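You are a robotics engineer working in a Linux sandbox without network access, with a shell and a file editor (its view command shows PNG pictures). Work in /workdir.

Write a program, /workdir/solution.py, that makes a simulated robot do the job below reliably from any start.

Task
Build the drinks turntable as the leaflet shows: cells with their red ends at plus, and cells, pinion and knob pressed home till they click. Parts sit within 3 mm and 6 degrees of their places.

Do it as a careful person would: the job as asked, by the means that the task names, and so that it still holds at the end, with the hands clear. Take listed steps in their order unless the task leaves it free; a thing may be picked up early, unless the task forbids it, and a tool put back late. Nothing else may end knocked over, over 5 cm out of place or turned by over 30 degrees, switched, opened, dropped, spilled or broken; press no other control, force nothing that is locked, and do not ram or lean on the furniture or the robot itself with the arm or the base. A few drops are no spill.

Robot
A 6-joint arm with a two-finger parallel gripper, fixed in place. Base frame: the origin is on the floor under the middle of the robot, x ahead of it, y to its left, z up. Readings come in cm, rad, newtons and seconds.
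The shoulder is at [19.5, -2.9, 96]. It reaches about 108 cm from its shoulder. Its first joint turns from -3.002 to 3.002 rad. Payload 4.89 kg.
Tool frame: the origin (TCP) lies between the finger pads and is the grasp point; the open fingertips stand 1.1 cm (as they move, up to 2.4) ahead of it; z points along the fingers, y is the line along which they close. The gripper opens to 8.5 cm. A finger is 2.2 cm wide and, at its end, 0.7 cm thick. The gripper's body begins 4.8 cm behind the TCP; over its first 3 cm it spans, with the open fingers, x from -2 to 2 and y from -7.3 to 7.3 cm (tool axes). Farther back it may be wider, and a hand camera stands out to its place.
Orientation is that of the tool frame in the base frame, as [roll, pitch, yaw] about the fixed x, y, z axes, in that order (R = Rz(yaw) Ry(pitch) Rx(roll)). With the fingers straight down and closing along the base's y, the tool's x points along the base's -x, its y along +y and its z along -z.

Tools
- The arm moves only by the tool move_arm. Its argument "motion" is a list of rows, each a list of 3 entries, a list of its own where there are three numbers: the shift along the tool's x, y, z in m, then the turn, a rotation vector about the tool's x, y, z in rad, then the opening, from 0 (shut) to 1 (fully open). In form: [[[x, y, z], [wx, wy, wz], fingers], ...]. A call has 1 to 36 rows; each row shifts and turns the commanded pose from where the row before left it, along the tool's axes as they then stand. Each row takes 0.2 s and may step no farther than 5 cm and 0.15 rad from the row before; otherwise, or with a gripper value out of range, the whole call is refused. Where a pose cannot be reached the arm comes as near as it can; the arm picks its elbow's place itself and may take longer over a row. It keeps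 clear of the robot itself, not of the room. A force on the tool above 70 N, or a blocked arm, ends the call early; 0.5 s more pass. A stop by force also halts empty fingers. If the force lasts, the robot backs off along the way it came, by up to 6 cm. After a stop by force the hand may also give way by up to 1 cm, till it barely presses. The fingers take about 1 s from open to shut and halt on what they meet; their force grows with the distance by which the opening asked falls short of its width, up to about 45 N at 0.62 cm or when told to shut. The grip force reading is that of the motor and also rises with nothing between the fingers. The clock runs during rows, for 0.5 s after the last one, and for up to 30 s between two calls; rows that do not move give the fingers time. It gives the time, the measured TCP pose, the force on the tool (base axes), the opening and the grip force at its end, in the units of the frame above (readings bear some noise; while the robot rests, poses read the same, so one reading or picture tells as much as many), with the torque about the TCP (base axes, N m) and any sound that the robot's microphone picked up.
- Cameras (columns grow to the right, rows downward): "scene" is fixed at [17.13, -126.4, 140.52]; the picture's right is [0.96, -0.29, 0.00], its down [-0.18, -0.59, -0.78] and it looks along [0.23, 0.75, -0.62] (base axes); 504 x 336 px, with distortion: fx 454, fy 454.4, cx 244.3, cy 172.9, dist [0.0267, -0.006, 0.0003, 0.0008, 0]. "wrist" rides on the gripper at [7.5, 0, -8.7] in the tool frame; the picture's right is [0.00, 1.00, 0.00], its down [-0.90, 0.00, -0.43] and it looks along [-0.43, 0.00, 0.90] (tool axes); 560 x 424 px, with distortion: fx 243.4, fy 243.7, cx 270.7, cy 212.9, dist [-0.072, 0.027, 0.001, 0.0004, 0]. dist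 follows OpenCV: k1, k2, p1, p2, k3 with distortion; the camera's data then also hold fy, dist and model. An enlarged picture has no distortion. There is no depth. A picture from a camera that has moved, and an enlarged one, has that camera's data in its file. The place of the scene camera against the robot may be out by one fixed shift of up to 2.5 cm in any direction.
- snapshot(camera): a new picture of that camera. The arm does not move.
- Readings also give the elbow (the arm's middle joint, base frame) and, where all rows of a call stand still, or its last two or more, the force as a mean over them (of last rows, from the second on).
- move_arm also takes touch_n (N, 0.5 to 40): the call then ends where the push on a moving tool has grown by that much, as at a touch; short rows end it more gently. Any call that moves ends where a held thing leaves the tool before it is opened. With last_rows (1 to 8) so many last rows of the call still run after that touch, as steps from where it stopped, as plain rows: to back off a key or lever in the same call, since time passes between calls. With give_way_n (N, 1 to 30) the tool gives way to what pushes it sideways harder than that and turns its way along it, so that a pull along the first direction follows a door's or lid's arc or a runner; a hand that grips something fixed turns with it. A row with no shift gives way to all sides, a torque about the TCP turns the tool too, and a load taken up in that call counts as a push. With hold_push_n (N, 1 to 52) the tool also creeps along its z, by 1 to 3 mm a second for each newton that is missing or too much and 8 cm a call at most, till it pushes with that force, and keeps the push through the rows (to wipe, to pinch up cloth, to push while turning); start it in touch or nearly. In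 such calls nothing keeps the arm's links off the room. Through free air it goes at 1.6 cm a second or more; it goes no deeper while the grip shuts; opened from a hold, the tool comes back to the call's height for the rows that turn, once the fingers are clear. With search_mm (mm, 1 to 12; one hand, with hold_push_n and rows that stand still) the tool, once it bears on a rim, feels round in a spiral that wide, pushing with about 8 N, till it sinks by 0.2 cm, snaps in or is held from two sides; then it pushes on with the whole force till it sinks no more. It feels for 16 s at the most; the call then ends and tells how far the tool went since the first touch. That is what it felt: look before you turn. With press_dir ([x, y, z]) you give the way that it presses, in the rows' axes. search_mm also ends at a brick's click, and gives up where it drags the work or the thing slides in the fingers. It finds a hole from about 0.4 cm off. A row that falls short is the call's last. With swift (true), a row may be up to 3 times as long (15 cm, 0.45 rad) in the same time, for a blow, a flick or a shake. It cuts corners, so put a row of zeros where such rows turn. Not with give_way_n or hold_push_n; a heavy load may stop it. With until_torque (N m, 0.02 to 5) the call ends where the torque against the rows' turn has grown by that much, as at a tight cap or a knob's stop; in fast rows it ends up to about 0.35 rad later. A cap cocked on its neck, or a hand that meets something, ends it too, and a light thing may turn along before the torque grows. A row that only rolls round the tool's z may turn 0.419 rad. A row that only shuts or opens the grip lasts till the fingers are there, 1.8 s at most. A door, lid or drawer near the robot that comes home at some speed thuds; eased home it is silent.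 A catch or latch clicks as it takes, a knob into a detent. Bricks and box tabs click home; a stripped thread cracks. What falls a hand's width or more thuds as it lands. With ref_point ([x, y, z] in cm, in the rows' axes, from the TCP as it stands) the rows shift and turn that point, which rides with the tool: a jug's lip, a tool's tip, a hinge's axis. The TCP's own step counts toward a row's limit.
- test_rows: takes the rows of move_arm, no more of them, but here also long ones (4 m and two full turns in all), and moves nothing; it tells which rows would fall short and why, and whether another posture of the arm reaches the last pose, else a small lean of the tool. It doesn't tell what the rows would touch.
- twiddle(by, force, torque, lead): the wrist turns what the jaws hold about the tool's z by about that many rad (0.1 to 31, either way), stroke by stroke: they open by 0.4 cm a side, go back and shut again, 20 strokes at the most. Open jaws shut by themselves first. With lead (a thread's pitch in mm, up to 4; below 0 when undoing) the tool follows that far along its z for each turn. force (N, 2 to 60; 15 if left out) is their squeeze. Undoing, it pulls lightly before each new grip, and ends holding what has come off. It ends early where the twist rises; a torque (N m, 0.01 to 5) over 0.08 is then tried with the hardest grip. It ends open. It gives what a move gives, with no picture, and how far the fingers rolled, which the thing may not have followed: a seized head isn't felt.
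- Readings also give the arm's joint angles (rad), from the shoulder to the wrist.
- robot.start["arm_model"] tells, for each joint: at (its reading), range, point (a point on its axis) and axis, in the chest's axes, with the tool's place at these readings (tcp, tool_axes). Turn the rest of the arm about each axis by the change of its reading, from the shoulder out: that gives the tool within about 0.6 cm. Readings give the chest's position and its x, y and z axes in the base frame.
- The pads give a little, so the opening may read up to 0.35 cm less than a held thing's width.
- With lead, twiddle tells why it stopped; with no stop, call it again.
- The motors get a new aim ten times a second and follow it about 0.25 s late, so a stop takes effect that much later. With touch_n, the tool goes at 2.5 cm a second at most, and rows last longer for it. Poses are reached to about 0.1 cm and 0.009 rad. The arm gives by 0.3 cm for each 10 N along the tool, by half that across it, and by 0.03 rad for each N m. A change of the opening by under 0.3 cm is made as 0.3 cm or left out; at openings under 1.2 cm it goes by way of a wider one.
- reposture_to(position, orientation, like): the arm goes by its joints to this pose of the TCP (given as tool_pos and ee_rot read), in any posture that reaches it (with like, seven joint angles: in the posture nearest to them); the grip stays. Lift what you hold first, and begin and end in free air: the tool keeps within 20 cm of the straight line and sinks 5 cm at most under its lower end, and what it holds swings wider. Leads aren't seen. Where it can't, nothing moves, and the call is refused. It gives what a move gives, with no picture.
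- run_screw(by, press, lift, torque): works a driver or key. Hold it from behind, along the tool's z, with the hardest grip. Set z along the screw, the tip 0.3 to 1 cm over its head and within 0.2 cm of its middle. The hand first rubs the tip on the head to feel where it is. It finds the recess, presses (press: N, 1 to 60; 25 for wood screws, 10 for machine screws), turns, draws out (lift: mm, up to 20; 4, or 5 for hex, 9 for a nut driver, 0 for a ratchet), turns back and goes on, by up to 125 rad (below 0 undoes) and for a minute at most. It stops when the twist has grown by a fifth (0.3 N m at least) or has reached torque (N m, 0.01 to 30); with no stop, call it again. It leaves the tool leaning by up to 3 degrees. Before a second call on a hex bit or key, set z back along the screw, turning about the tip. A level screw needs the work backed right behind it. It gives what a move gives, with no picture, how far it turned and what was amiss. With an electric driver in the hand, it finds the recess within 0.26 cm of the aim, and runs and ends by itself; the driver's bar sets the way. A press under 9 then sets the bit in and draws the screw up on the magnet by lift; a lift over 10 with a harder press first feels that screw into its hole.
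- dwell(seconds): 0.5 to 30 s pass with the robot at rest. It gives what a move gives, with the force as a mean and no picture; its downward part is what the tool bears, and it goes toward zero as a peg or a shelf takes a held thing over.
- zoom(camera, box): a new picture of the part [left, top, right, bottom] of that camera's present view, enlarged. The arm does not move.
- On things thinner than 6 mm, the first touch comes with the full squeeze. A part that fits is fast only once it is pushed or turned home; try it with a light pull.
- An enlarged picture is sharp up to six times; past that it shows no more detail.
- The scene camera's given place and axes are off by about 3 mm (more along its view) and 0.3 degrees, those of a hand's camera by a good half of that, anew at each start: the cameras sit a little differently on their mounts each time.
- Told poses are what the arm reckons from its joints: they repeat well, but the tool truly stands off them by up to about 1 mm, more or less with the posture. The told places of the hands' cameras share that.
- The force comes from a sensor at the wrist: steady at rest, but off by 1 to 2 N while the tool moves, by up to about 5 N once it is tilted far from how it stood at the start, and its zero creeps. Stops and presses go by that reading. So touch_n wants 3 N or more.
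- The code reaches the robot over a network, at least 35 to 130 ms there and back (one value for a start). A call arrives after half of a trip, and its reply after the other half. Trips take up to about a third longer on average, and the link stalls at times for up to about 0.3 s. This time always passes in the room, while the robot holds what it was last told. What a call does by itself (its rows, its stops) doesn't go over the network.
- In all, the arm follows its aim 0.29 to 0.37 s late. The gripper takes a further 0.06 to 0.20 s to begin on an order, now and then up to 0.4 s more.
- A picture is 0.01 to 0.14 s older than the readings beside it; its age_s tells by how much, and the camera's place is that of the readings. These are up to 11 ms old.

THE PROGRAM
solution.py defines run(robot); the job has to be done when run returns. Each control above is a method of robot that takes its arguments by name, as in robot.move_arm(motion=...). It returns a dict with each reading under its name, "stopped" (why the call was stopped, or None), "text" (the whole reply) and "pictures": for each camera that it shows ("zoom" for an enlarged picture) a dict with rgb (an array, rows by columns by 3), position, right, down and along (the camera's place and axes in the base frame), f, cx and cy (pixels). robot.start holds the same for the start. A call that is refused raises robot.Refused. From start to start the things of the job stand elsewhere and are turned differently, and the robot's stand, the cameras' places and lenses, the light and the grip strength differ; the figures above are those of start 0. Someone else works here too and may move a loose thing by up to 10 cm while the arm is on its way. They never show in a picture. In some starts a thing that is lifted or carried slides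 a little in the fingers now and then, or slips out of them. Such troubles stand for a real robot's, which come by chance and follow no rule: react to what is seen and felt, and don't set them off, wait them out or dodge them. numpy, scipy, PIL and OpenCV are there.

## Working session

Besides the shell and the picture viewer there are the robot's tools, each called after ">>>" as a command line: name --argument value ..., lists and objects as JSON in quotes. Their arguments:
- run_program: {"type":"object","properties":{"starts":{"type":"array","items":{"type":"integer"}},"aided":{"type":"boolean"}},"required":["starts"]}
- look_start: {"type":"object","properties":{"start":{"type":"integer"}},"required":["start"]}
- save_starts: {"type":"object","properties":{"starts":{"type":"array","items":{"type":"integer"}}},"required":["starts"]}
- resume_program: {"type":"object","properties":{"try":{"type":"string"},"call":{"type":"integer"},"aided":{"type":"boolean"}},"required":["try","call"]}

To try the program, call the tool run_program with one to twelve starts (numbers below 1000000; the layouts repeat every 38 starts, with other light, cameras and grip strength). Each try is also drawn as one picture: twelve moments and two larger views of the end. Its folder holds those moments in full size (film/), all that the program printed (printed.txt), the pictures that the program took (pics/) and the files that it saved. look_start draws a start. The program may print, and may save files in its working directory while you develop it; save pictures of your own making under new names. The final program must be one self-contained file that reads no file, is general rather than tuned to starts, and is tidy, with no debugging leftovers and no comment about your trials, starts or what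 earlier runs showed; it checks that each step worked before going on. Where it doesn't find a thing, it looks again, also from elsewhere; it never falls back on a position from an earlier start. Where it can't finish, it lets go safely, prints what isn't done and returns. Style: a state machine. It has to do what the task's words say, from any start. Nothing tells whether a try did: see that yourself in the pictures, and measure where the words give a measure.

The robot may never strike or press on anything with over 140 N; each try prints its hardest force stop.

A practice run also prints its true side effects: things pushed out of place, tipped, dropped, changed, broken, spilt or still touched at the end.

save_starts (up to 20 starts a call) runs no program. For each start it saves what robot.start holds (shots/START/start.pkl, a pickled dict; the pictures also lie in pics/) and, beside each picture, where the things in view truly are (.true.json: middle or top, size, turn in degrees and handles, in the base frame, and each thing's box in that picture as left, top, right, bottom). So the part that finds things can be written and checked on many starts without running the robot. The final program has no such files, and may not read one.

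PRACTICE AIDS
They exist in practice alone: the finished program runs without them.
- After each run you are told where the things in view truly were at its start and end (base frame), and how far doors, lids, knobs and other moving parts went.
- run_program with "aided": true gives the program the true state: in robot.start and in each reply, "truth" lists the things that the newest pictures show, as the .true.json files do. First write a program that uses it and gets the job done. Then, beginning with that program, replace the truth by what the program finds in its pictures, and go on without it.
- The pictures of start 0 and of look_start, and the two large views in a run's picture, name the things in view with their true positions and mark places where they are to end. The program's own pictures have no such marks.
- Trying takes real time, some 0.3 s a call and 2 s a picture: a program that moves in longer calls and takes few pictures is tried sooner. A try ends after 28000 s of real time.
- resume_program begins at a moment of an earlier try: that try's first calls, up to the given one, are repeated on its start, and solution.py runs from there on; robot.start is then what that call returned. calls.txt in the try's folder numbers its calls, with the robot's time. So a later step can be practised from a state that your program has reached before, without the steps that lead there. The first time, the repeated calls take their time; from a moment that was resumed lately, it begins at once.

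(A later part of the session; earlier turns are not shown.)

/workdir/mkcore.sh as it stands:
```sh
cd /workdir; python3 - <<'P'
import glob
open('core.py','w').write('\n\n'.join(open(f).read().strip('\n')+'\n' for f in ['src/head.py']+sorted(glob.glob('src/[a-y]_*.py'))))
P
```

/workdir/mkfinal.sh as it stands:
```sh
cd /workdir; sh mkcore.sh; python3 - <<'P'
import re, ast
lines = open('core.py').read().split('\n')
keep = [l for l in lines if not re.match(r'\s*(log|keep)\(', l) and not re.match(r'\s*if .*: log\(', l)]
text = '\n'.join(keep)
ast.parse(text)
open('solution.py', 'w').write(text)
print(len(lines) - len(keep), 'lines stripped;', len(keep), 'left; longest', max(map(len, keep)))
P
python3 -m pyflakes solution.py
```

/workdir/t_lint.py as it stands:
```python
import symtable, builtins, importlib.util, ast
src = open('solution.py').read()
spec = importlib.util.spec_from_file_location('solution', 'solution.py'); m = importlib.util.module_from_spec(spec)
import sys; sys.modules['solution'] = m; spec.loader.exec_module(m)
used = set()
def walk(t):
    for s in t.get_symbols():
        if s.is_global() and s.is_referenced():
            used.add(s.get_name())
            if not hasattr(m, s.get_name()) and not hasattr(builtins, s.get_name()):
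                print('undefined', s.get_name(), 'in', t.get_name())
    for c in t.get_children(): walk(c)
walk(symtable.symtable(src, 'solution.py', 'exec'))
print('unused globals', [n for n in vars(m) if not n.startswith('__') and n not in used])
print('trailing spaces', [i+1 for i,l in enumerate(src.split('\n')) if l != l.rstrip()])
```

```bash
cd /workdir; for s in 121 107; do echo "=== $s"; awk '/identify platter/{f=1} /identify knob/{f=0} f' runs/047_start$s/log.txt | grep -v "marks\|slanted\|seated \(cell\|pinion\|blue\|large\|roller\)\|state \(FIND_PART\|GRASP\|INSPECT\)\| down \| hover \|   gap" | sed 's/was \[[^]]*\]//; s/array//g' | cut -c1-140; done; for s in 122 43 52 118 123 126; do grep "inserted\|seated platter" runs/047_start$s/log.txt | tail -3 | head -2 | tr '\n' ' '; echo; done
```

```text
=== 121
 571.0 identify platter [ 42.4 -94.6  75.7] 0.65 1 [ 42.36 -94.59  74.08] 0.78 514
 577.3 grasp 0.7 (([ 40.8, -85.7,  78.5]), ([ 0.01, -0.06, -1.  ]), 1.34)
 597.6 grip 0.23 19.3
 603.6 in hand [ 0.1   -7.184  7.539] [ 0.    -0.376 -0.927]  0.83 378
 603.6 state CARRY
 611.0 !! injected drop platter [13.3 -5.1  7.8]
 611.0 !! platter: injected drop
 611.0 state RECOVER
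 619.3 identify platter [ 48.5 -85.5  75.7] 0.45 1 [ 48.14 -84.26  74.04] 0.31 399
 621.9 !! odd platter (([ 47.  , -83.8 ,  76.95]), ([-0.11, -0.09,  0.99])) 0.27 838
 630.1 round [ 46.6 -85.2  74.1] [([64.8, -80.0], -89), ([66.9, -15.7], -90)] [('platter', 0.51), ('knob', 0.95)]
 635.6 identify platter [ 48.3 -85.5  75.7] 0.45 1 [ 47.91 -84.4   74.41] 0.32 413
 638.2 !! odd platter (([ 47.02, -83.76,  77.02]), ([-0.13, -0.1 ,  0.99])) 0.26 861
 641.4 identify platter [ 48.3 -85.5  75.7] 0.44 1 [ 47.92 -84.13  73.94] 0.36 391
 643.9 !! odd platter (([ 47.03, -83.68,  77.03]), ([-0.15, -0.11,  0.98])) 0.27 842
 643.9 !! platter: it is not where it was looked for
 643.9 state SURVEY
 669.1 survey 2 56 [('platter', 0.46), ('knob', 0.93)]
 678.7 identify platter [ 48.4 -85.4  75.7] 0.45 1 [ 47.52 -84.14  73.79] 0.3 404
 681.4 !! odd platter (([ 46.83, -83.22,  76.24]), ([-0.03, -0.24,  0.97])) 0.83 840
 681.4 grasp 0.39 (([ 48.3, -75.4,  82.7]), ([ 0.  ,  0.06, -1.  ]), 1.34)
 699.0 grip 0.36 20.9
 704.2 in hand [ 0.244 -7.887  6.461] [-0.002 -0.251 -0.968]  0.84 407
 704.2 state SET_DOWN
 728.1 round [ 32.4 -58.9  74.1] [([64.5, -80.1], -89), ([66.9, -15.9], -91)] [('platter', 0.45), ('knob', 0.9)]
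 735.1 identify platter [ 48.4 -85.4  75.7] 0.25 0 [ 48.07 -86.13  74.05] 0.06 436
 738.5 identify platter [ 32.5 -58.8  75.7] 0.72 1 [ 32.43 -58.81  74.37] 0.95 440
 744.8 grasp 0.21 (([ 23.6, -58.8,  78.8]), ([ 0.,  0., -1.]), 1.34)
 766.9 grip 0.36 21.3
 772.1 in hand [-0.217  7.468  7.161] [-0.004  0.319 -0.948]  0.86 385
 772.1 state CARRY
 777.9 state INSERT
 777.9 in hand [-1.551  4.34   9.31 ] [ 0.173  0.71  -0.682]  0.45 334
 777.9 !! platter: it does not show in the fingers as it should
 777.9 state RECOVER
 788.1 state CHECK
 791.4 tab 0.18 [-2.14  1.06  0.  ] -0.025
 793.8 seated platter [-0.65 -0.03  1.58] miss 0.84 tilt 1.7 0.28 399
 793.8 !! platter: it is not in its seat
 797.4 identify platter [ 52.3 -72.6  78.5] 0.2 1 [ 53.61 -72.4   76.54] 0.2 404
 800.3 !! odd platter (([ 53.51, -71.75,  78.17]), ([0.07, 0.11, 0.99])) 0.18 771
 809.1 round [ 52.3 -72.1  74.1] [([64.5, -79.8], -90), ([66.9, -15.9], -91)] [('knob', 0.93)]
 814.5 identify platter [ 44.1 -71.9  78.5] 0.51 1 [ 44.83 -72.65  76.72] 0.5 438
 817.3 !! odd platter (([ 44.46, -72.49,  77.16]), ([-0.27, -0.05,  0.96])) 0.87 1020
 817.3 grasp 0.57 (([ 52.1, -71.2,  83.9]), ([ 0.09,  0.02, -1.  ]), 1.34)
 836.4 grip 0.53 22.7
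 838.6 !! platter: it has slipped out of the fingers
 838.6 state RECOVER
 842.8 state CHECK
 844.9 tab 0.12 [0.58 1.99 0.  ] -0.151
 847.2 seated platter [-0.64  0.02  1.52] miss 0.81 tilt 0.8 0.27 399
 847.2 !! platter: it is not in its seat
 849.5 identify platter [ 44.1 -72.2  78.5] 0.52 1 [ 44.59 -72.56  76.78] 0.48 467
 852.4 !! odd platter (([ 44.35, -72.43,  77.15]), ([-0.26, -0.04,  0.97])) 0.85 984
 852.4 grasp 0.51 (([ 52. , -71.1,  83.8]), ([ 0.08,  0.01, -1.  ]), 1.34)
 872.4 grip 0.53 22.6
 877.6 in hand [ 0.141 -8.235  5.838] [ 0.002 -0.178 -0.984]  0.9 357
 877.6 state SET_DOWN
 885.8 !! platter: it has slipped out of the fingers
 885.8 state RECOVER
 890.0 !! platter: it is not where it was looked for
 890.0 state SURVEY
 915.0 survey 1 66 [('platter', 0.55), ('platter', 0.53), ('knob', 0.9)]
 927.0 round [ 32.1 -93.4  74.1] [([64.9, -80.2], -89)] [('platter', 0.62), ('knob', 0.85)]
 932.6 identify platter [ 31.3 -89.6  75.7] 0.52 1 [ 31.5  -89.58  74.11] 0.92 438
 940.2 grasp 0.21 (([ 22.7, -89.6,  78.5]), ([ 0.,  0., -1.]), 1.34)
 960.2 grip 0.36 20.8
 965.3 in hand [-0.127  7.705  6.749] [-0.002  0.276 -0.961]  0.86 394
 965.3 state CARRY
 971.2 state INSERT
 971.2 in hand [-0.126  6.542  8.303] [-0.002  0.464 -0.886]  0.89 374
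 973.0 in hand [-0.128  6.179  8.665] [-0.002  0.511 -0.86 ]  0.93 370
 974.6 in hand [-0.125  6.068  8.768] [-0.002  0.525 -0.851]  0.93 369
 976.0 in hand [-0.128  5.88   8.942] [-0.003  0.547 -0.837]  0.92 369
 985.9 entry [-0.05 -0.01  0.08] [ 0.55 -0.   -0.84] [ 0.    0.29 -0.  ]
 990.5 swung [ 0.01 -0.06  0.29] 0.79 [ 0.3  0.  -2.7]
 994.8 inserted -0.1 False
 997.5 state CHECK
1000.6 tab 0.68 [ 0.03 -0.05  0.  ] 0.0
1003.0 seated platter [-0.03  0.03  1.  ] miss 0.04 tilt 0.1 0.89 432
1010.3 round [ 29.1 -77.2  74.1] [([64.9, -80.0], -89)] [('knob', 0.55)]
=== 107
 663.7 identify platter [ 59.  -86.1  75.6] 0.61 1 [ 59.06 -86.01  74.01] 0.85 513
 671.2 grasp 0.53 (([ 54.6, -78.3,  78.5]), ([ 0.01, -0.03, -1.  ]), 1.34)
 693.8 grip 0.23 20.8
 700.1 in hand [0.077 7.508 7.136] [-0.006  0.323 -0.946]  0.81 379
 700.1 state CARRY
 706.9 !! injected drop platter [22.3 -2.9  7.6]
 706.9 !! platter: injected drop
 706.9 state RECOVER
 715.6 identify platter [ 58.9 -81.5  75.6] 0.71 1 [ 58.84 -81.43  74.02] 0.92 481
 723.0 grasp 0.25 (([ 50.1, -79.9,  78.4]), ([ 0.,  0., -1.]), 1.34)
 745.7 grip 0.28 22.3
 750.7 !! platter: it has slipped out of the fingers
 750.7 state RECOVER
 759.9 identify platter [ 57.7 -81.7  75.6] 0.6 1 [ 57.69 -81.58  74.05] 0.92 434
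 768.0 grasp 0.25 (([ 49. , -80. ,  78.5]), ([ 0.,  0., -1.]), 1.34)
 791.4 grip 0.23 21.1
 796.7 in hand [-0.249  7.73   6.796] [ 0.003  0.282 -0.959]  0.81 382
 796.7 state CARRY
 802.2 state INSERT
 802.2 in hand [-0.243  7.271  7.435] [ 0.002  0.361 -0.933]  0.86 373
 803.8 in hand [-0.245  7.265  7.447] [ 0.002  0.362 -0.932]  0.88 373
 810.8 entry [0.01 0.04 0.08] [ 0.35 -0.09 -0.93] [ 0.04  0.16 -0.  ]
 815.5 swung [0.06 0.05 0.25] 0.55 [-1.5 -1.3 -3.8]
 820.1 inserted -0.1 False
 823.0 state CHECK
 826.4 tab 0.7 [0.03 0.07 0.  ] 0.002
 829.1 seated platter [ 0.02 -0.02  1.03] miss 0.03 tilt 0.1 0.98 430
 718.2 inserted -0.09 False  726.9 seated platter [0.03 0.01 1.03] miss 0.04 tilt 0.4 0.94 430 
 829.1 inserted -0.06 False  838.2 seated platter [-0.02 -0.11  1.01] miss 0.12 tilt 0.5 0.98 419 
 817.0 inserted -0.05 False  825.0 seated platter [ 0.04 -0.01  1.06] miss 0.07 tilt 0.6 0.98 430 
 837.0 inserted -0.03 False  845.3 seated platter [0.08 0.06 1.03] miss 0.10 tilt 0.4 0.98 431 
 812.0 inserted -0.05 False  820.4 seated platter [ 0.05 -0.06  1.01] miss 0.09 tilt 0.6 0.97 429 
 771.3 inserted -0.06 False  779.9 seated platter [0.05 0.05 1.03] miss 0.09 tilt 0.7 0.91 424 
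```

```bash
cd /workdir && rm -rf src_v9 && cp -r src src_v9 && sh mkfinal.sh 2>&1 | grep -v pyflakes; python3 t_lint.py | grep -v "in top"; diff solution_040.py solution.py; grep -n "log(\|keep(\|open(\|pickle\|truth" solution.py; ls *.py *.sh | tr '\n' ' '
```

```text
30 lines stripped; 2536 left; longest 119
unused globals ['run']
trailing spaces []
321a322,326
>     def swing_down(self, spin, pivot, depth, touch):
>         """Turns the tool about a pivot that sinks by depth meanwhile, or till it meets something."""
>         self.follow([self.aim.turned(share * spin, pivot).shifted(-share * depth * UP)
>                      for share in np.linspace(0.05, 1, 20)], touch)
> 
326c331
<     def push_down(self, floor, limit):
---
>     def push_down(self, floor, limit, overshoot):
329c334
<         floor: the tool's height with the part home. Returns the gap that is left to it.
---
>         floor: the tool's height with the part home, which it may overshoot. Returns the gap that is left to it.
334c339
<             if push[2] > limit(gap) or gap < -0.35:
---
>             if push[2] > limit(gap) or gap < -overshoot:
1372a1378
>     overshoot: how far the hand may go on pushing it once it should be home.
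1386a1393
>     overshoot = 0.35
1452a1460,1463
>     def slant(self, place):
>         """The turn by which the part is held out of true on its way down to its seat."""
>         return np.zeros(3)
> 
1518a1530
>     overshoot = 0.03
1530a1543,1547
>     def slant(self, place):
>         """One that sags far would slip out if held level, so it stays slanted till the rollers bear it."""
>         sag = max(angle_between(place.axis, -UP), 0.2)
>         return swing(place.axis, -UP) * min(sag - 0.2, 0.29) / sag
> 
1546,1547c1563,1565
<         fits = []
<         for guess in (pose.turned(sag * x, pads) for sag in (0, 0.03, -0.03)):
---
>         hinge, fits = x * np.sign(np.cross(UP, pose.p - pads) @ x), []
>         for sag in (0, 0.03, -0.03, 0.08, 0.14, -0.08, 0.2, 0.26, -0.14, 0.32, 0.4, 0.48):
>             guess = pose.turned(sag * hinge, pads)
1552,1554c1570,1571
<         if best_fit(fits).support < 0.6:
<             hinge = unit(np.cross(UP, pose.p - pads))
<             fits += [self.fit_tilted([view], pose.turned(sag * hinge, pads)) for sag in (0.2, 0.4)]
---
>             if len(fits) >= 3 and best_fit(fits).support > 0.72:
>                 break
1997,1998c2014,2016
<         """Renews the base's pose from its tab. Tells whether it was seen."""
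<         tab = self.bench.base(KNOB_SEAT)
---
>         """Tells whether the base's tab is seen. Renews the base's pose from it, if that has plainly changed."""
>         base = self.bench.base
>         tab = base(KNOB_SEAT)
2000,2001c2018,2019
<         fit = fit_tab(self.eyes.enlarged(tab, 4.5), self.bench.base)
<         if fit.support > 0.6:
---
>         fit = fit_tab(self.eyes.enlarged(tab, 4.5), base)
>         if fit.support > 0.6 and (flat_distance(fit.pose(KNOB_SEAT), tab) > 0.15 or base.angle_to(fit.pose) > 0.02):
2147c2165
<         """Renews the part's pose in the fingers, in which it may have slid."""
---
>         """Renews the part's pose in the fingers, in which it may have slid. Gives how far it has."""
2158c2176
<         if fit.support < 0.45:
---
>         if fit.support < GOOD_FIT:
2160a2179
>         return np.linalg.norm(fit.pose.p - expected.p)
2193a2213,2214
>     if fit.support <= SURE_FIT:
>         fit = best_fit([fit, kind.fit_tilted(views, step.seat)])
2275a2297,2300
>     def over(self, place, height):
>         """The tool pose from which the held part comes down by its entry and this height to its place."""
>         return place.turned(self.kind.slant(place), self.seat.p).shifted((self.kind.entry + height) * UP)
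> 
2347c2372
<         """Feels down to the tool pose, shuts the fingers on the target and lifts it a little."""
---
>         """Feels down to the tool pose, shuts the fingers on the target and lifts it till it hangs free."""
2362a2388,2390
>         if kind is PLATTER:
>             arm.rise(kind.shape.radius - 1.5, step=0.8)
>             self.lookout.measure_in_hand()
2365,2366d2392
<         if self.kind is PLATTER:
<             self.lookout.measure_in_hand()
2371c2397
<             self.pilot.travel(place.shifted((self.kind.entry + self.kind.hover) * UP))
---
>             self.pilot.travel(self.over(place, self.kind.hover))
2377a2404,2423
>     def line_up(self):
>         """Holds the part over its seat, and sets it right again for as long as it shifts in the fingers.
> 
>         Gives the tool pose that would seat it, or None where the hand has no room or reach for that.
>         """
>         arm, bench, kind = self.arm, self.bench, self.kind
>         mate = bench.steps[bench.steps.index(self.step) - 1]
>         for _ in range(4):
>             shifted_by = self.lookout.measure_in_hand()
>             place = kind.aligned(arm.aim.R, bench.held, self.seat)
>             if np.isinf(self.pilot.strain(bench.things(), Hand(kind.width + 0.5), place, 0)):
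>                 return None
>             if kind.shape.teeth and mate.kind.shape.teeth:
>                 spin = meshing_turn(kind.shape, place @ bench.held, mate.kind.shape, bench.base @ mate.seen)
>                 place = place.turned(spin * UP, self.seat.p)
>             if shifted_by < 0.15:
>                 break
>             arm.move(self.over(place, kind.hover), step=1)
>         return place
> 
2380,2389c2426
<         arm, bench, step, kind = self.arm, self.bench, self.step, self.kind
<         self.lookout.measure_in_hand()
<         place = kind.aligned(arm.aim.R, bench.held, self.seat)
<         if np.isinf(self.pilot.strain(bench.things(), Hand(kind.width + 0.5), place, 0)):
<             return self.retry(State.SET_DOWN, 'it has slid too far in the fingers')
<         mate = bench.steps[bench.steps.index(step) - 1]
<         if kind.shape.teeth and mate.kind.shape.teeth:
<             spin = meshing_turn(kind.shape, place @ bench.held, mate.kind.shape, bench.base @ mate.seen)
<             place = place.turned(spin * UP, self.seat.p)
<         arm.move(place.shifted((kind.entry + 0.9) * UP), step=1)
---
>         arm, step, kind = self.arm, self.step, self.kind
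2398,2400c2435,2444
<             spin = 0.05 * number if kind.shape.teeth else 0
<             arm.close_in(place.turned(spin * UP, self.seat.p).shifted(shift), kind.entry + 0.75, kind.entry + 0.15)
<             gap = arm.push_down(place.p[2], limit)
---
>             place = self.line_up()
>             if place is None:
>                 return self.retry(State.CARRY, 'it has slid too far in the fingers')
>             spin, slant = 0.05 * number if kind.shape.teeth else 0, kind.slant(place)
>             entry = self.over(place.turned(spin * UP, self.seat.p).shifted(shift), 0)
>             arm.move(entry.shifted(0.9 * UP), step=1)
>             arm.close_in(entry, 0.75, 0.15)
>             if slant.any():
>                 arm.swing_down(-slant, self.seat.p + kind.entry * UP, kind.entry - 0.2, FEELING_FORCE)
>             gap = arm.push_down(place.p[2], limit, kind.overshoot)
2404a2449
>             arm.rise(kind.entry + kind.hover - gap, step=0.4)
2424c2469
<         gap = arm.push_down(tool.p[2], lambda _: FIRM_FORCE if arm.clicks > clicks else PRESSING_FORCE)
---
>         gap = arm.push_down(tool.p[2], lambda _: FIRM_FORCE if arm.clicks > clicks else PRESSING_FORCE, kind.overshoot)
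420:        return np.log(self.sample(self.project(points)).astype(np.float32) + 10) - self.cast
433:        return np.log(self.smooth + DARK_LEVEL)
1136:        glare = disc.mean(axis=2) > np.log(250)
core.py dev_drop.py dev_tail.py devtools.py ed.py exp2.py exp_common.py lib0.py mk.sh mkcore.sh mkdrop.sh mkfinal.sh mont.py solution.py solution_038.py solution_040.py stitch.py summ.py t_bench.py t_cal.py t_confirm.py t_find.py t_fix.py t_hover.py t_ident.py t_leaf.py t_lint.py t_near.py t_near2.py t_off.py t_plat.py t_plat2.py t_raised.py t_room.py t_scene.py t_seat.py t_sheet.py t_stat.py t_surv.py t_tmp.py t_tmp2.py tri.py 
```

```bash
cd /workdir && cp solution.py solution_048.py && md5sum solution.py && cat t_seat.py | head -60
```

```text
58d074614aa8f3141c157ec5c2663b48  solution.py
import sys,glob,time; sys.path.insert(0,'/workdir')
import core; core.log=core.keep=lambda *a:None
from devtools import *
from multiprocessing import Pool
KN={k.name:k for k in KINDS}
def one(d):
    out=[]
    for n,k in enumerate(load(d+'/save.pkl')):
        if k[0]!='seated': continue
        kind=KN[k[1]]; views,pose,seat=k[2:]
        if len(views)==1: continue
        a=fit_shape(views,kind.shape,seat,SHIFTING_FREELY,0.25)
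        b=fit_shape(views,kind.shape,a.pose,freedoms(np.eye(3),across(seat.axis)),0.15)
        c=fit_shape(views,kind.shape,seat,freedoms(np.eye(3),across(seat.axis)),0.25)
        m=kind.shape.middle
        out.append((d,n,k[1],*[x for f in (a,b,c) for x in (f.support,np.linalg.norm(f.pose(m)-seat(m)),np.degrees(angle_between(f.pose.axis,seat.axis)))]))
    return out
if __name__=='__main__':
    cv2.setNumThreads(1)
    with Pool(2) as p: R=sum(p.map(one,sorted(glob.glob('runs/02[34]_*'))),[])
    np.set_printoptions(suppress=True,linewidth=150)
    for name in KN:
        s=np.array([r[3:] for r in R if r[2]==name])
        if len(s): print(name,len(s)); print(np.quantile(s,[0,.05,.5,.95,1],axis=0).round(2))
```

>>> run_program --starts '[129,130,131,132,133,134,135,136,137,138,139,140]'

```text
start 129: the program ran to its end; ended at 796 s after 578 calls; force stops 0; side effects: none; picture: runs/048_start129/film.png
truly, at the start (base frame, cm): turntable base middle [46.8, -53.1, 76.4], turned -91.0 degrees; large gear middle [30.3, -35.0, 75.2], turned 162.0 degrees; blue gear middle [31.9, -42.8, 75.0], turned -89.0 degrees; orange roller middle [41.0, -37.7, 75.5], turned 178.0 degrees; orange roller middle [46.4, -37.9, 75.5], turned -2.0 degrees; orange roller middle [52.2, -38.1, 75.5], turned 178.0 degrees; orange roller middle [57.8, -38.2, 75.5], turned 178.0 degrees; turntable platter middle [49.8, -79.6, 75.6], turned -2.0 degrees; brass pinion middle [30.7, -51.4, 75.0], turned 122.0 degrees; speed knob middle [35.8, -68.8, 75.0], turned -136.0 degrees; battery cell middle [42.5, -27.0, 75.2], turned 81.0 degrees; battery cell middle [49.8, -28.8, 75.2], turned -77.0 degrees; carton inner wall middle [41.5, -17.9, 74.1], turned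 to 0.0 degrees (shut 90.0, open 0.0); parts board middle [49.4, -34.0, 74.3], turned -92.0 degrees; carton wall top middle [41.5, -15.7, 74.1], turned to 0.0 degrees (shut 90.0, open 0.0); carton front wall middle [41.5, -13.5, 74.1], turned to -0.0 degrees (shut 90.0, open 0.0)
truly, at the end (base frame, cm): turntable base middle [46.8, -53.1, 76.4], turned -91.0 degrees; turntable platter middle [49.3, -53.0, 79.4], turned -2.0 degrees; speed knob middle [37.4, -52.9, 77.8], turned -77.0 degrees; parts board middle [49.4, -34.0, 74.3], turned -92.0 degrees; leaflet middle [75.3, -48.4, 87.3], turned -90.0 degrees
truly, parts that move: carton inner wall turns from 90 (shut) to 0 (open) degrees: 0 at the start, 0 to 0 on the way, 0 at the end; carton wall top turns from 90 (shut) to 0 (open) degrees: 0 at the start, 0 to 0 on the way, 0 at the end; carton front wall turns from 90 (shut) to 0 (open) degrees: -0 at the start, -0 to -0 on the way, -0 at the end; carton left front ear turns from 90 (shut) to 0 (open) degrees: 0 at the start, 0 to 0 on the way, 0 at the end; carton right front ear turns from 90 (shut) to 0 (open) degrees: 0 at the start, 0 to 0 on the way, 0 at the end
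pinion: it has slipped out of the fingers
large gear: it no longer lies where it was seen
The turntable is built.

start 130: the program ran to its end; ended at 717 s after 540 calls; force stops 0; side effects: none; picture: runs/048_start130/film.png
truly, at the start (base frame, cm): turntable base middle [43.6, -63.1, 76.4], turned -97.0 degrees; large gear middle [27.1, -57.9, 75.2], turned -81.0 degrees; blue gear middle [26.2, -34.7, 75.0], turned -174.0 degrees; orange roller middle [32.9, -43.0, 75.5], turned 166.0 degrees; orange roller middle [38.1, -44.3, 75.5], turned -14.0 degrees; orange roller middle [43.7, -45.7, 75.5], turned 166.0 degrees; orange roller middle [49.2, -47.1, 75.5], turned 166.0 degrees; turntable platter middle [47.6, -85.8, 75.6], turned 5.0 degrees; brass pinion middle [23.1, -48.0, 75.0], turned 17.0 degrees; speed knob middle [31.0, -81.4, 75.0], turned 160.0 degrees; battery cell middle [37.6, -33.9, 75.2], turned -164.0 degrees; battery cell middle [68.3, -39.4, 74.7], turned -28.0 degrees; parts board middle [41.9, -41.1, 74.3], turned -104.0 degrees
truly, at the end (base frame, cm): turntable base middle [43.6, -63.1, 76.4], turned -97.0 degrees; turntable platter middle [46.2, -63.4, 79.4], turned 4.0 degrees; speed knob middle [34.3, -61.9, 77.8], turned -157.0 degrees; parts board middle [42.0, -41.2, 74.3], turned -104.0 degrees; leaflet middle [73.5, -72.9, 87.3], turned -78.0 degrees
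truly, parts that move: carton inner wall turns from 90 (shut) to 0 (open) degrees: 0 at the start, 0 to 0 on the way, 0 at the end; carton wall top turns from 90 (shut) to 0 (open) degrees: 0 at the start, 0 to 0 on the way, 0 at the end; carton front wall turns from 90 (shut) to 0 (open) degrees: -0 at the start, -0 to -0 on the way, -0 at the end; carton right front ear turns from 90 (shut) to 0 (open) degrees: 0 at the start, 0 to 0 on the way, 0 at the end; carton left front ear turns from 90 (shut) to 0 (open) degrees: 0 at the start, 0 to 0 on the way, 0 at the end
The turntable is built.

start 131: the program ran to its end; ended at 765 s after 557 calls; force stops 0; side effects: none; picture: runs/048_start131/film.png
truly, at the start (base frame, cm): turntable base middle [66.3, 54.6, 76.4], turned -2.0 degrees; large gear middle [34.7, 37.8, 75.2], turned 59.0 degrees; blue gear middle [64.3, 37.4, 75.0], turned -8.0 degrees; orange roller middle [51.5, 46.8, 75.5], turned -92.0 degrees; orange roller middle [51.7, 52.2, 75.5], turned 88.0 degrees; orange roller middle [51.9, 58.0, 75.5], turned -92.0 degrees; orange roller middle [52.1, 63.6, 75.5], turned -92.0 degrees; turntable platter middle [92.2, 50.1, 75.6], turned -64.0 degrees; brass pinion middle [58.4, 36.3, 75.0], turned 113.0 degrees; speed knob middle [78.4, 34.5, 75.0], turned 10.0 degrees; battery cell middle [37.8, 48.6, 74.7], turned 110.0 degrees; battery cell middle [41.5, 73.9, 74.7], turned 133.0 degrees; carton left front ear middle [23.6, 36.5, 74.1], turned to 0.0 degrees (shut 90.0, open 0.0); carton inner wall middle [28.0, 46.5, 74.1], turned to 0.0 degrees (shut 90.0, open 0.0); carton wall top middle [25.8, 46.5, 74.1], turned to 0.0 degrees (shut 90.0, open 0.0); carton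 front wall middle [23.5, 46.5, 74.1], turned to -0.0 degrees (shut 90.0, open 0.0)
truly, at the end (base frame, cm): turntable base middle [66.3, 54.6, 76.4], turned -2.0 degrees; turntable platter middle [66.3, 57.1, 79.4], turned -76.0 degrees; speed knob middle [65.9, 45.2, 77.8], turned 72.0 degrees; parts board middle [47.8, 55.3, 74.3], turned -2.0 degrees; leaflet middle [72.2, 79.7, 87.3], turned 1.0 degrees
truly, parts that move: carton left front ear turns from 90 (shut) to 0 (open) degrees: 0 at the start, 0 to 0 on the way, 0 at the end; carton inner wall turns from 90 (shut) to 0 (open) degrees: 0 at the start, 0 to 0 on the way, 0 at the end; carton wall top turns from 90 (shut) to 0 (open) degrees: 0 at the start, 0 to 0 on the way, 0 at the end; carton front wall turns from 90 (shut) to 0 (open) degrees: -0 at the start, -0 to -0 on the way, -0 at the end; carton right front ear turns from 90 (shut) to 0 (open) degrees: 0 at the start, 0 to 0 on the way, 0 at the end
The turntable is built.

start 132: the program ran to its end; ended at 892 s after 664 calls; force stops 0; side effects: none; picture: runs/048_start132/film.png
truly, at the start (base frame, cm): turntable base middle [43.5, -69.8, 76.4], turned -99.0 degrees; large gear middle [29.3, -50.4, 75.2], turned 75.0 degrees; blue gear middle [23.3, -56.0, 75.0], turned -26.0 degrees; orange roller middle [37.2, -54.0, 75.5], turned -180.0 degrees; orange roller middle [42.6, -54.0, 75.5], turned 0.0 degrees; orange roller middle [48.4, -54.0, 75.5], turned -180.0 degrees; orange roller middle [54.0, -54.0, 75.5], turned -180.0 degrees; turntable platter middle [47.3, -94.7, 75.6], turned 68.0 degrees; brass pinion middle [23.8, -60.9, 75.0], turned -170.0 degrees; speed knob middle [27.1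, -74.0, 75.0], turned 105.0 degrees; battery cell middle [44.6, -44.2, 75.2], turned -72.0 degrees; battery cell middle [64.2, -49.3, 74.7], turned 149.0 degrees; leaflet middle [71.9, -15.5, 87.3], turned -90.0 degrees; yellow tin middle [54.5, -21.5, 75.3], turned -90.0 degrees; purple flask middle [54.5, -8.0, 75.3], turned 0.0 degrees; carton right side middle [46.6, -19.2, 74.1], turned to 0.0 degrees (shut 90.0, open 0.0)
truly, at the end (base frame, cm): turntable base middle [43.5, -69.8, 76.4], turned -99.0 degrees; turntable platter middle [46.1, -70.2, 79.4], turned 99.0 degrees; speed knob middle [34.2, -68.4, 77.8], turned -45.0 degrees; parts board middle [45.6, -50.0, 74.3], turned -90.0 degrees; leaflet middle [71.2, -75.1, 87.3], turned -90.0 degrees
truly, parts that move: carton right side turns from 90 (shut) to 0 (open) degrees: 0 at the start, 0 to 0 on the way, 0 at the end; carton inner wall turns from 90 (shut) to 0 (open) degrees: 0 at the start, 0 to 0 on the way, 0 at the end; carton wall top turns from 90 (shut) to 0 (open) degrees: 0 at the start, 0 to 0 on the way, 0 at the end; carton front wall turns from 90 (shut) to 0 (open) degrees: -0 at the start, -0 to -0 on the way, -0 at the end; carton right front ear turns from 90 (shut) to 0 (open) degrees: 0 at the start, 0 to 0 on the way, 0 at the end; carton left front ear turns from 90 (shut) to 0 (open) degrees: 0 at the start, 0 to 0 on the way, 0 at the end
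cell: it has to be laid down anew
pinion: it has slipped out of the fingers
knob: it has slipped out of the fingers
knob: it has to be laid down anew
knob: it has to be laid down anew
The turntable is built.

start 133: the program ran to its end; ended at 724 s after 573 calls; force stops 0; side effects: none; picture: runs/048_start133/film.png
truly, at the start (base frame, cm): turntable base middle [45.4, -63.3, 76.4], turned -92.0 degrees; large gear middle [27.3, -51.5, 75.2], turned -175.0 degrees; blue gear middle [31.2, -80.7, 75.0], turned 90.0 degrees; orange roller middle [34.4, -47.5, 75.5], turned -178.0 degrees; orange roller middle [39.8, -47.3, 75.5], turned 2.0 degrees; orange roller middle [45.5, -47.1, 75.5], turned -178.0 degrees; orange roller middle [51.1, -46.9, 75.5], turned -178.0 degrees; turntable platter middle [46.9, -91.7, 75.6], turned 81.0 degrees; brass pinion middle [28.6, -59.2, 75.0], turned 60.0 degrees; speed knob middle [30.7, -76.0, 75.0], turned -33.0 degrees; battery cell middle [27.2, -44.3, 74.7], turned -55.0 degrees; battery cell middle [45.3, -41.8, 75.3], turned -167.0 degrees; carton left front ear middle [26.5, -23.6, 74.1], turned to 0.0 degrees (shut 90.0, open 0.0); carton inner wall middle [36.5, -27.9, 74.1], turned to 0.0 degrees (shut 90.0, open 0.0); parts board middle [42.5, -43.2, 74.3], turned -88.0 degrees; carton wall top middle [36.5, -25.7, 74.1], turned to 0.0 degrees (shut 90.0, open 0.0)
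truly, at the end (base frame, cm): turntable base middle [45.4, -63.3, 76.4], turned -92.0 degrees; turntable platter middle [48.0, -63.5, 79.4], turned 70.0 degrees; speed knob middle [36.0, -62.9, 77.8], turned 27.0 degrees; parts board middle [42.6, -43.2, 74.3], turned -88.0 degrees; leaflet middle [71.9, -68.9, 87.3], turned -90.0 degrees
truly, parts that move: carton left front ear turns from 90 (shut) to 0 (open) degrees: 0 at the start, 0 to 0 on the way, 0 at the end; carton inner wall turns from 90 (shut) to 0 (open) degrees: 0 at the start, 0 to 0 on the way, 0 at the end; carton wall top turns from 90 (shut) to 0 (open) degrees: 0 at the start, 0 to 0 on the way, 0 at the end; carton right front ear turns from 90 (shut) to 0 (open) degrees: 0 at the start, 0 to 0 on the way, 0 at the end; carton front wall turns from 90 (shut) to 0 (open) degrees: -0 at the start, -0 to -0 on the way, -0 at the end
The turntable is built.

start 134: the program ran to its end; ended at 719 s after 557 calls; force stops 0; side effects: none; picture: runs/048_start134/film.png
truly, at the start (base frame, cm): turntable base middle [57.5, -58.6, 76.4], turned -88.0 degrees; large gear middle [35.2, -36.2, 75.2], turned 164.0 degrees; blue gear middle [36.7, -54.3, 75.0], turned -72.0 degrees; orange roller middle [45.8, -42.5, 75.5], turned 178.0 degrees; orange roller middle [51.3, -42.7, 75.5], turned -2.0 degrees; orange roller middle [57.0, -42.8, 75.5], turned 178.0 degrees; orange roller middle [62.6, -43.0, 75.5], turned 178.0 degrees; turntable platter middle [57.4, -81.7, 75.6], turned -176.0 degrees; brass pinion middle [37.0, -62.0, 75.0], turned 21.0 degrees; speed knob middle [39.5, -68.4, 75.0], turned -138.0 degrees; battery cell middle [44.9, -36.5, 75.2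], turned -17.0 degrees; battery cell middle [62.9, -39.0, 75.2], turned 0.0 degrees; yellow tin middle [64.5, -11.5, 75.3], turned -90.0 degrees; carton right side middle [56.6, -9.1, 74.1], turned to 0.0 degrees (shut 90.0, open 0.0); carton right front ear middle [56.5, -18.6, 74.1], turned to 0.0 degrees (shut 90.0, open 0.0); carton right back ear middle [56.5, 0.1, 74.1], turned to 0.0 degrees (shut 90.0, open 0.0)
truly, at the end (base frame, cm): turntable base middle [57.5, -58.6, 76.4], turned -88.0 degrees; turntable platter middle [60.1, -58.6, 79.4], turned 178.0 degrees; speed knob middle [48.1, -58.9, 77.8], turned -92.0 degrees; leaflet middle [81.8, -62.6, 87.3], turned -91.0 degrees; parts board middle [54.3, -38.8, 74.3], turned -92.0 degrees
truly, parts that move: carton right side turns from 90 (shut) to 0 (open) degrees: 0 at the start, 0 to 0 on the way, 0 at the end; carton right front ear turns from 90 (shut) to 0 (open) degrees: 0 at the start, 0 to 0 on the way, 0 at the end; carton right back ear turns from 90 (shut) to 0 (open) degrees: 0 at the start, 0 to 0 on the way, 0 at the end; carton inner wall turns from 90 (shut) to 0 (open) degrees: 0 at the start, 0 to 0 on the way, 0 at the end; carton wall top turns from 90 (shut) to 0 (open) degrees: 0 at the start, 0 to 0 on the way, 0 at the end; carton front wall turns from 90 (shut) to 0 (open) degrees: -0 at the start, -0 to -0 on the way, -0 at the end; carton left front ear turns from 90 (shut) to 0 (open) degrees: 0 at the start, 0 to 0 on the way, 0 at the end
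knob: it no longer lies where it was seen
The turntable is built.

start 135: the program ran to its end; ended at 796 s after 582 calls; force stops 0; side effects: none; picture: runs/048_start135/film.png
truly, at the start (base frame, cm): turntable base middle [45.0, 65.0, 76.4], turned 9.0 degrees; large gear middle [27.4, 44.3, 75.2], turned 169.0 degrees; blue gear middle [66.5, 44.5, 75.0], turned 112.0 degrees; orange roller middle [30.3, 52.5, 75.5], turned -90.0 degrees; orange roller middle [30.3, 58.0, 75.5], turned 90.0 degrees; orange roller middle [30.2, 63.7, 75.5], turned -90.0 degrees; orange roller middle [30.2, 69.3, 75.5], turned -90.0 degrees; turntable platter middle [71.3, 59.9, 75.6], turned -92.0 degrees; brass pinion middle [39.0, 43.7, 75.0], turned -104.0 degrees; speed knob middle [49.6, 46.8, 75.0], turned 118.0 degrees; battery cell middle [21.3, 55.3, 75.4], turned 121.0 degrees; battery cell middle [18.5, 60.2, 75.1], turned -166.0 degrees; parts board middle [26.2, 60.8, 74.3], turned 0.0 degrees
truly, at the end (base frame, cm): turntable base middle [45.0, 65.0, 76.4], turned 9.0 degrees; turntable platter middle [44.7, 67.6, 79.4], turned -91.0 degrees; speed knob middle [46.5, 55.7, 77.8], turned -174.0 degrees; parts board middle [26.2, 60.9, 74.3], turned 0.0 degrees; leaflet middle [54.7, 94.6, 87.3], turned 10.0 degrees
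truly, parts that move: carton inner wall turns from 90 (shut) to 0 (open) degrees: 0 at the start, 0 to 0 on the way, -0 at the end; carton wall top turns from 90 (shut) to 0 (open) degrees: 0 at the start, 0 to 0 on the way, -0 at the end; carton left front ear turns from 90 (shut) to 0 (open) degrees: 0 at the start, 0 to 0 on the way, 0 at the end; carton front wall turns from 90 (shut) to 0 (open) degrees: -0 at the start, -0 to -0 on the way, -0 at the end; carton right front ear turns from 90 (shut) to 0 (open) degrees: 0 at the start, 0 to 0 on the way, -0 at the end
knob: it no longer lies where it was seen
The turntable is built.

start 136: the program ran to its end; ended at 867 s after 618 calls; force stops 0; side effects: none; picture: runs/048_start136/film.png
truly, at the start (base frame, cm): turntable base middle [43.9, -64.5, 76.4], turned -90.0 degrees; large gear middle [29.6, -40.0, 75.2], turned 31.0 degrees; blue gear middle [26.6, -60.2, 75.0], turned -136.0 degrees; orange roller middle [37.2, -49.0, 75.5], turned -180.0 degrees; orange roller middle [42.6, -49.0, 75.5], turned 0.0 degrees; orange roller middle [48.4, -49.0, 75.5], turned -180.0 degrees; orange roller middle [54.0, -49.0, 75.5], turned -180.0 degrees; turntable platter middle [47.6, -88.7, 75.6], turned 166.0 degrees; brass pinion middle [23.1, -66.7, 75.0], turned -11.0 degrees; speed knob middle [25.7, -76.4, 75.0], turned -11.0 degrees; battery cell middle [40.0, -36.9, 74.7], turned 176.0 degrees; battery cell middle [59.4, -39.1, 74.7], turned 129.0 degrees
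truly, at the end (base frame, cm): turntable base middle [43.9, -64.5, 76.4], turned -90.0 degrees; turntable platter middle [46.4, -64.5, 79.4], turned -180.0 degrees; speed knob middle [34.5, -64.5, 77.8], turned 29.0 degrees; parts board middle [45.5, -45.0, 74.3], turned -90.0 degrees; leaflet middle [73.6, -73.6, 87.3], turned -79.0 degrees
truly, parts that move: carton inner wall turns from 90 (shut) to 0 (open) degrees: 0 at the start, 0 to 0 on the way, 0 at the end; carton wall top turns from 90 (shut) to 0 (open) degrees: 0 at the start, 0 to 0 on the way, 0 at the end; carton front wall turns from 90 (shut) to 0 (open) degrees: -0 at the start, -0 to -0 on the way, -0 at the end; carton right front ear turns from 90 (shut) to 0 (open) degrees: 0 at the start, 0 to 0 on the way, 0 at the end; carton left front ear turns from 90 (shut) to 0 (open) degrees: 0 at the start, 0 to 0 on the way, 0 at the end
cell: it has slipped out of the fingers
cell: it has to be laid down anew
cell: it has to be laid down anew
knob: it no longer lies where it was seen
The turntable is built.

start 137: the program ran to its end; ended at 753 s after 583 calls; force stops 0; side effects: none; picture: runs/048_start137/film.png
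truly, at the start (base frame, cm): turntable base middle [59.8, 55.5, 76.4], turned -1.0 degrees; large gear middle [41.6, 36.5, 75.2], turned 17.0 degrees; blue gear middle [53.4, 36.8, 75.0], turned 66.0 degrees; orange roller middle [42.7, 47.8, 75.5], turned -99.0 degrees; orange roller middle [43.6, 53.1, 75.5], turned 81.0 degrees; orange roller middle [44.6, 58.8, 75.5], turned -99.0 degrees; orange roller middle [45.5, 64.3, 75.5], turned -99.0 degrees; turntable platter middle [81.7, 52.9, 75.6], turned -174.0 degrees; brass pinion middle [47.2, 36.5, 75.0], turned 143.0 degrees; speed knob middle [64.3, 35.1, 75.0], turned 92.0 degrees; battery cell middle [36.6, 59.7, 75.2], turned -6.0 degrees; battery cell middle [27.9, 69.4, 74.7], turned 97.0 degrees; yellow tin middle [6.5, 64.5, 75.3], turned 0.0 degrees; leaflet middle [0.5, 81.9, 87.3], turned 0.0 degrees; carton right side middle [4.2, 56.6, 74.1], turned to 0.0 degrees (shut 90.0, open 0.0); purple flask middle [-7.0, 64.5, 75.3], turned 90.0 degrees
truly, at the end (base frame, cm): turntable base middle [59.8, 55.5, 76.4], turned -1.0 degrees; turntable platter middle [59.9, 58.0, 79.4], turned -172.0 degrees; speed knob middle [59.7, 46.1, 77.8], turned 151.0 degrees; parts board middle [40.2, 56.7, 74.3], turned -9.0 degrees; leaflet middle [59.5, 84.8, 87.3], turned 9.0 degrees; snow screen middle [100.5, 42.1, 75.1], turned 0.0 degrees; snow drawer middle [100.5, 60.0, 76.6], turned 0.0 degrees
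truly, parts that move: carton right side turns from 90 (shut) to 0 (open) degrees: 0 at the start, 0 to 0 on the way, 0 at the end; carton inner wall turns from 90 (shut) to 0 (open) degrees: 0 at the start, 0 to 0 on the way, 0 at the end; carton wall top turns from 90 (shut) to 0 (open) degrees: 0 at the start, 0 to 0 on the way, 0 at the end; carton front wall turns from 90 (shut) to 0 (open) degrees: -0 at the start, -0 to -0 on the way, -0 at the end; carton left front ear turns from 90 (shut) to 0 (open) degrees: 0 at the start, 0 to 0 on the way, 0 at the end; carton right front ear turns from 90 (shut) to 0 (open) degrees: 0 at the start, 0 to 0 on the way, 0 at the end
The turntable is built.

start 138: the program ran to its end; ended at 764 s after 573 calls; force stops 0; side effects: none; picture: runs/048_start138/film.png
truly, at the start (base frame, cm): turntable base middle [46.5, -60.2, 76.4], turned -88.0 degrees; large gear middle [26.5, -40.7, 75.2], turned 7.0 degrees; blue gear middle [30.7, -56.7, 75.0], turned -3.0 degrees; orange roller middle [35.7, -45.2, 75.5], turned 178.0 degrees; orange roller middle [41.2, -45.4, 75.5], turned -2.0 degrees; orange roller middle [46.9, -45.6, 75.5], turned 178.0 degrees; orange roller middle [52.5, -45.7, 75.5], turned 178.0 degrees; turntable platter middle [43.7, -85.2, 75.6], turned 13.0 degrees; brass pinion middle [26.1, -46.7, 75.0], turned -110.0 degrees; speed knob middle [23.7, -70.8, 75.0], turned 104.0 degrees; battery cell middle [51.1, -32.3, 74.7], turned 180.0 degrees; battery cell middle [65.5, -37.2, 74.7], turned 9.0 degrees; parts board middle [44.2, -41.5, 74.3], turned -92.0 degrees
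truly, at the end (base frame, cm): turntable base middle [46.5, -60.2, 76.4], turned -88.0 degrees; turntable platter middle [49.0, -60.2, 79.4], turned 12.0 degrees; speed knob middle [37.1, -60.4, 77.8], turned 149.0 degrees; parts board middle [44.2, -41.5, 74.3], turned -92.0 degrees; leaflet middle [71.9, -62.5, 87.3], turned -90.0 degrees
truly, parts that move: carton inner wall turns from 90 (shut) to 0 (open) degrees: 0 at the start, 0 to 0 on the way, 0 at the end; carton wall top turns from 90 (shut) to 0 (open) degrees: 0 at the start, 0 to 0 on the way, 0 at the end; carton right front ear turns from 90 (shut) to 0 (open) degrees: 0 at the start, 0 to 0 on the way, 0 at the end; carton front wall turns from 90 (shut) to 0 (open) degrees: -0 at the start, -0 to -0 on the way, -0 at the end; carton left front ear turns from 90 (shut) to 0 (open) degrees: 0 at the start, 0 to 0 on the way, 0 at the end
cell: it has to be laid down anew
The turntable is built.

start 139: the program ran to its end; ended at 721 s after 583 calls; force stops 0; side effects: none; picture: runs/048_start139/film.png
truly, at the start (base frame, cm): turntable base middle [65.3, 57.4, 76.4], turned -5.0 degrees; large gear middle [38.6, 38.4, 75.2], turned 172.0 degrees; blue gear middle [63.2, 38.8, 75.0], turned -61.0 degrees; orange roller middle [49.3, 45.7, 75.5], turned -91.0 degrees; orange roller middle [49.4, 51.1, 75.5], turned 89.0 degrees; orange roller middle [49.5, 56.9, 75.5], turned -91.0 degrees; orange roller middle [49.6, 62.5, 75.5], turned -91.0 degrees; turntable platter middle [90.7, 52.1, 75.6], turned -115.0 degrees; brass pinion middle [70.8, 42.2, 75.0], turned -99.0 degrees; speed knob middle [80.2, 36.1, 75.0], turned -134.0 degrees; battery cell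 middle [42.6, 48.6, 75.2], turned -1.0 degrees; battery cell middle [44.0, 62.3, 75.3], turned -130.0 degrees; carton inner wall middle [28.0, 46.5, 74.1], turned to 0.0 degrees (shut 90.0, open 0.0); carton wall top middle [25.8, 46.5, 74.1], turned to 0.0 degrees (shut 90.0, open 0.0); carton right front ear middle [23.6, 56.5, 74.1], turned to 0.0 degrees (shut 90.0, open 0.0); carton front wall middle [23.5, 46.5, 74.1], turned to -0.0 degrees (shut 90.0, open 0.0)
truly, at the end (base frame, cm): turntable base middle [65.3, 57.4, 76.4], turned -5.0 degrees; turntable platter middle [65.5, 60.0, 79.4], turned -113.0 degrees; speed knob middle [64.5, 48.1, 77.8], turned -70.0 degrees; parts board middle [45.5, 54.2, 74.3], turned -1.0 degrees; leaflet middle [65.9, 83.3, 87.3], turned 5.0 degrees
truly, parts that move: carton inner wall turns from 90 (shut) to 0 (open) degrees: 0 at the start, 0 to 0 on the way, 0 at the end; carton wall top turns from 90 (shut) to 0 (open) degrees: 0 at the start, 0 to 0 on the way, 0 at the end; carton right front ear turns from 90 (shut) to 0 (open) degrees: 0 at the start, 0 to 0 on the way, 0 at the end; carton front wall turns from 90 (shut) to 0 (open) degrees: -0 at the start, -0 to -0 on the way, -0 at the end; carton left front ear turns from 90 (shut) to 0 (open) degrees: 0 at the start, 0 to 0 on the way, 0 at the end
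platter: it no longer lies where it was seen
The turntable is built.

start 140: the program ran to its end; ended at 758 s after 547 calls; force stops 0; side effects: none; picture: runs/048_start140/film.png
truly, at the start (base frame, cm): turntable base middle [46.9, -66.4, 76.4], turned -90.0 degrees; large gear middle [28.3, -58.9, 75.2], turned -102.0 degrees; blue gear middle [26.1, -44.3, 75.0], turned 115.0 degrees; orange roller middle [38.7, -51.5, 75.5], turned -180.0 degrees; orange roller middle [44.2, -51.5, 75.5], turned 0.0 degrees; orange roller middle [49.9, -51.4, 75.5], turned -180.0 degrees; orange roller middle [55.5, -51.4, 75.5], turned -180.0 degrees; turntable platter middle [46.0, -90.9, 75.6], turned -135.0 degrees; brass pinion middle [25.0, -74.1, 75.0], turned 0.0 degrees; speed knob middle [29.6, -81.4, 75.0], turned 175.0 degrees; battery cell middle [40.0, -41.5, 75.2], turned -156.0 degrees; battery cell middle [46.6, -43.4, 75.2], turned -107.0 degrees; carton inner wall middle [36.5, -27.9, 74.1], turned to 0.0 degrees (shut 90.0, open 0.0); carton wall top middle [36.5, -25.7, 74.1], turned to 0.0 degrees (shut 90.0, open 0.0); carton front wall middle [36.5, -23.5, 74.1], turned to -0.0 degrees (shut 90.0, open 0.0); carton left front ear middle [26.5, -23.6, 74.1], turned to 0.0 degrees (shut 90.0, open 0.0)
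truly, at the end (base frame, cm): turntable base middle [46.9, -66.4, 76.4], turned -90.0 degrees; turntable platter middle [49.5, -66.4, 79.4], turned -135.0 degrees; speed knob middle [37.5, -66.4, 77.8], turned -124.0 degrees; parts board middle [47.0, -47.4, 74.3], turned -90.0 degrees; leaflet middle [73.9, -70.0, 87.3], turned -83.0 degrees
truly, parts that move: carton inner wall turns from 90 (shut) to 0 (open) degrees: 0 at the start, 0 to 0 on the way, 0 at the end; carton wall top turns from 90 (shut) to 0 (open) degrees: 0 at the start, 0 to 0 on the way, 0 at the end; carton front wall turns from 90 (shut) to 0 (open) degrees: -0 at the start, -0 to -0 on the way, -0 at the end; carton left front ear turns from 90 (shut) to 0 (open) degrees: 0 at the start, 0 to 0 on the way, 0 at the end; carton right front ear turns from 90 (shut) to 0 (open) degrees: 0 at the start, 0 to 0 on the way, 0 at the end
The turntable is built.
```

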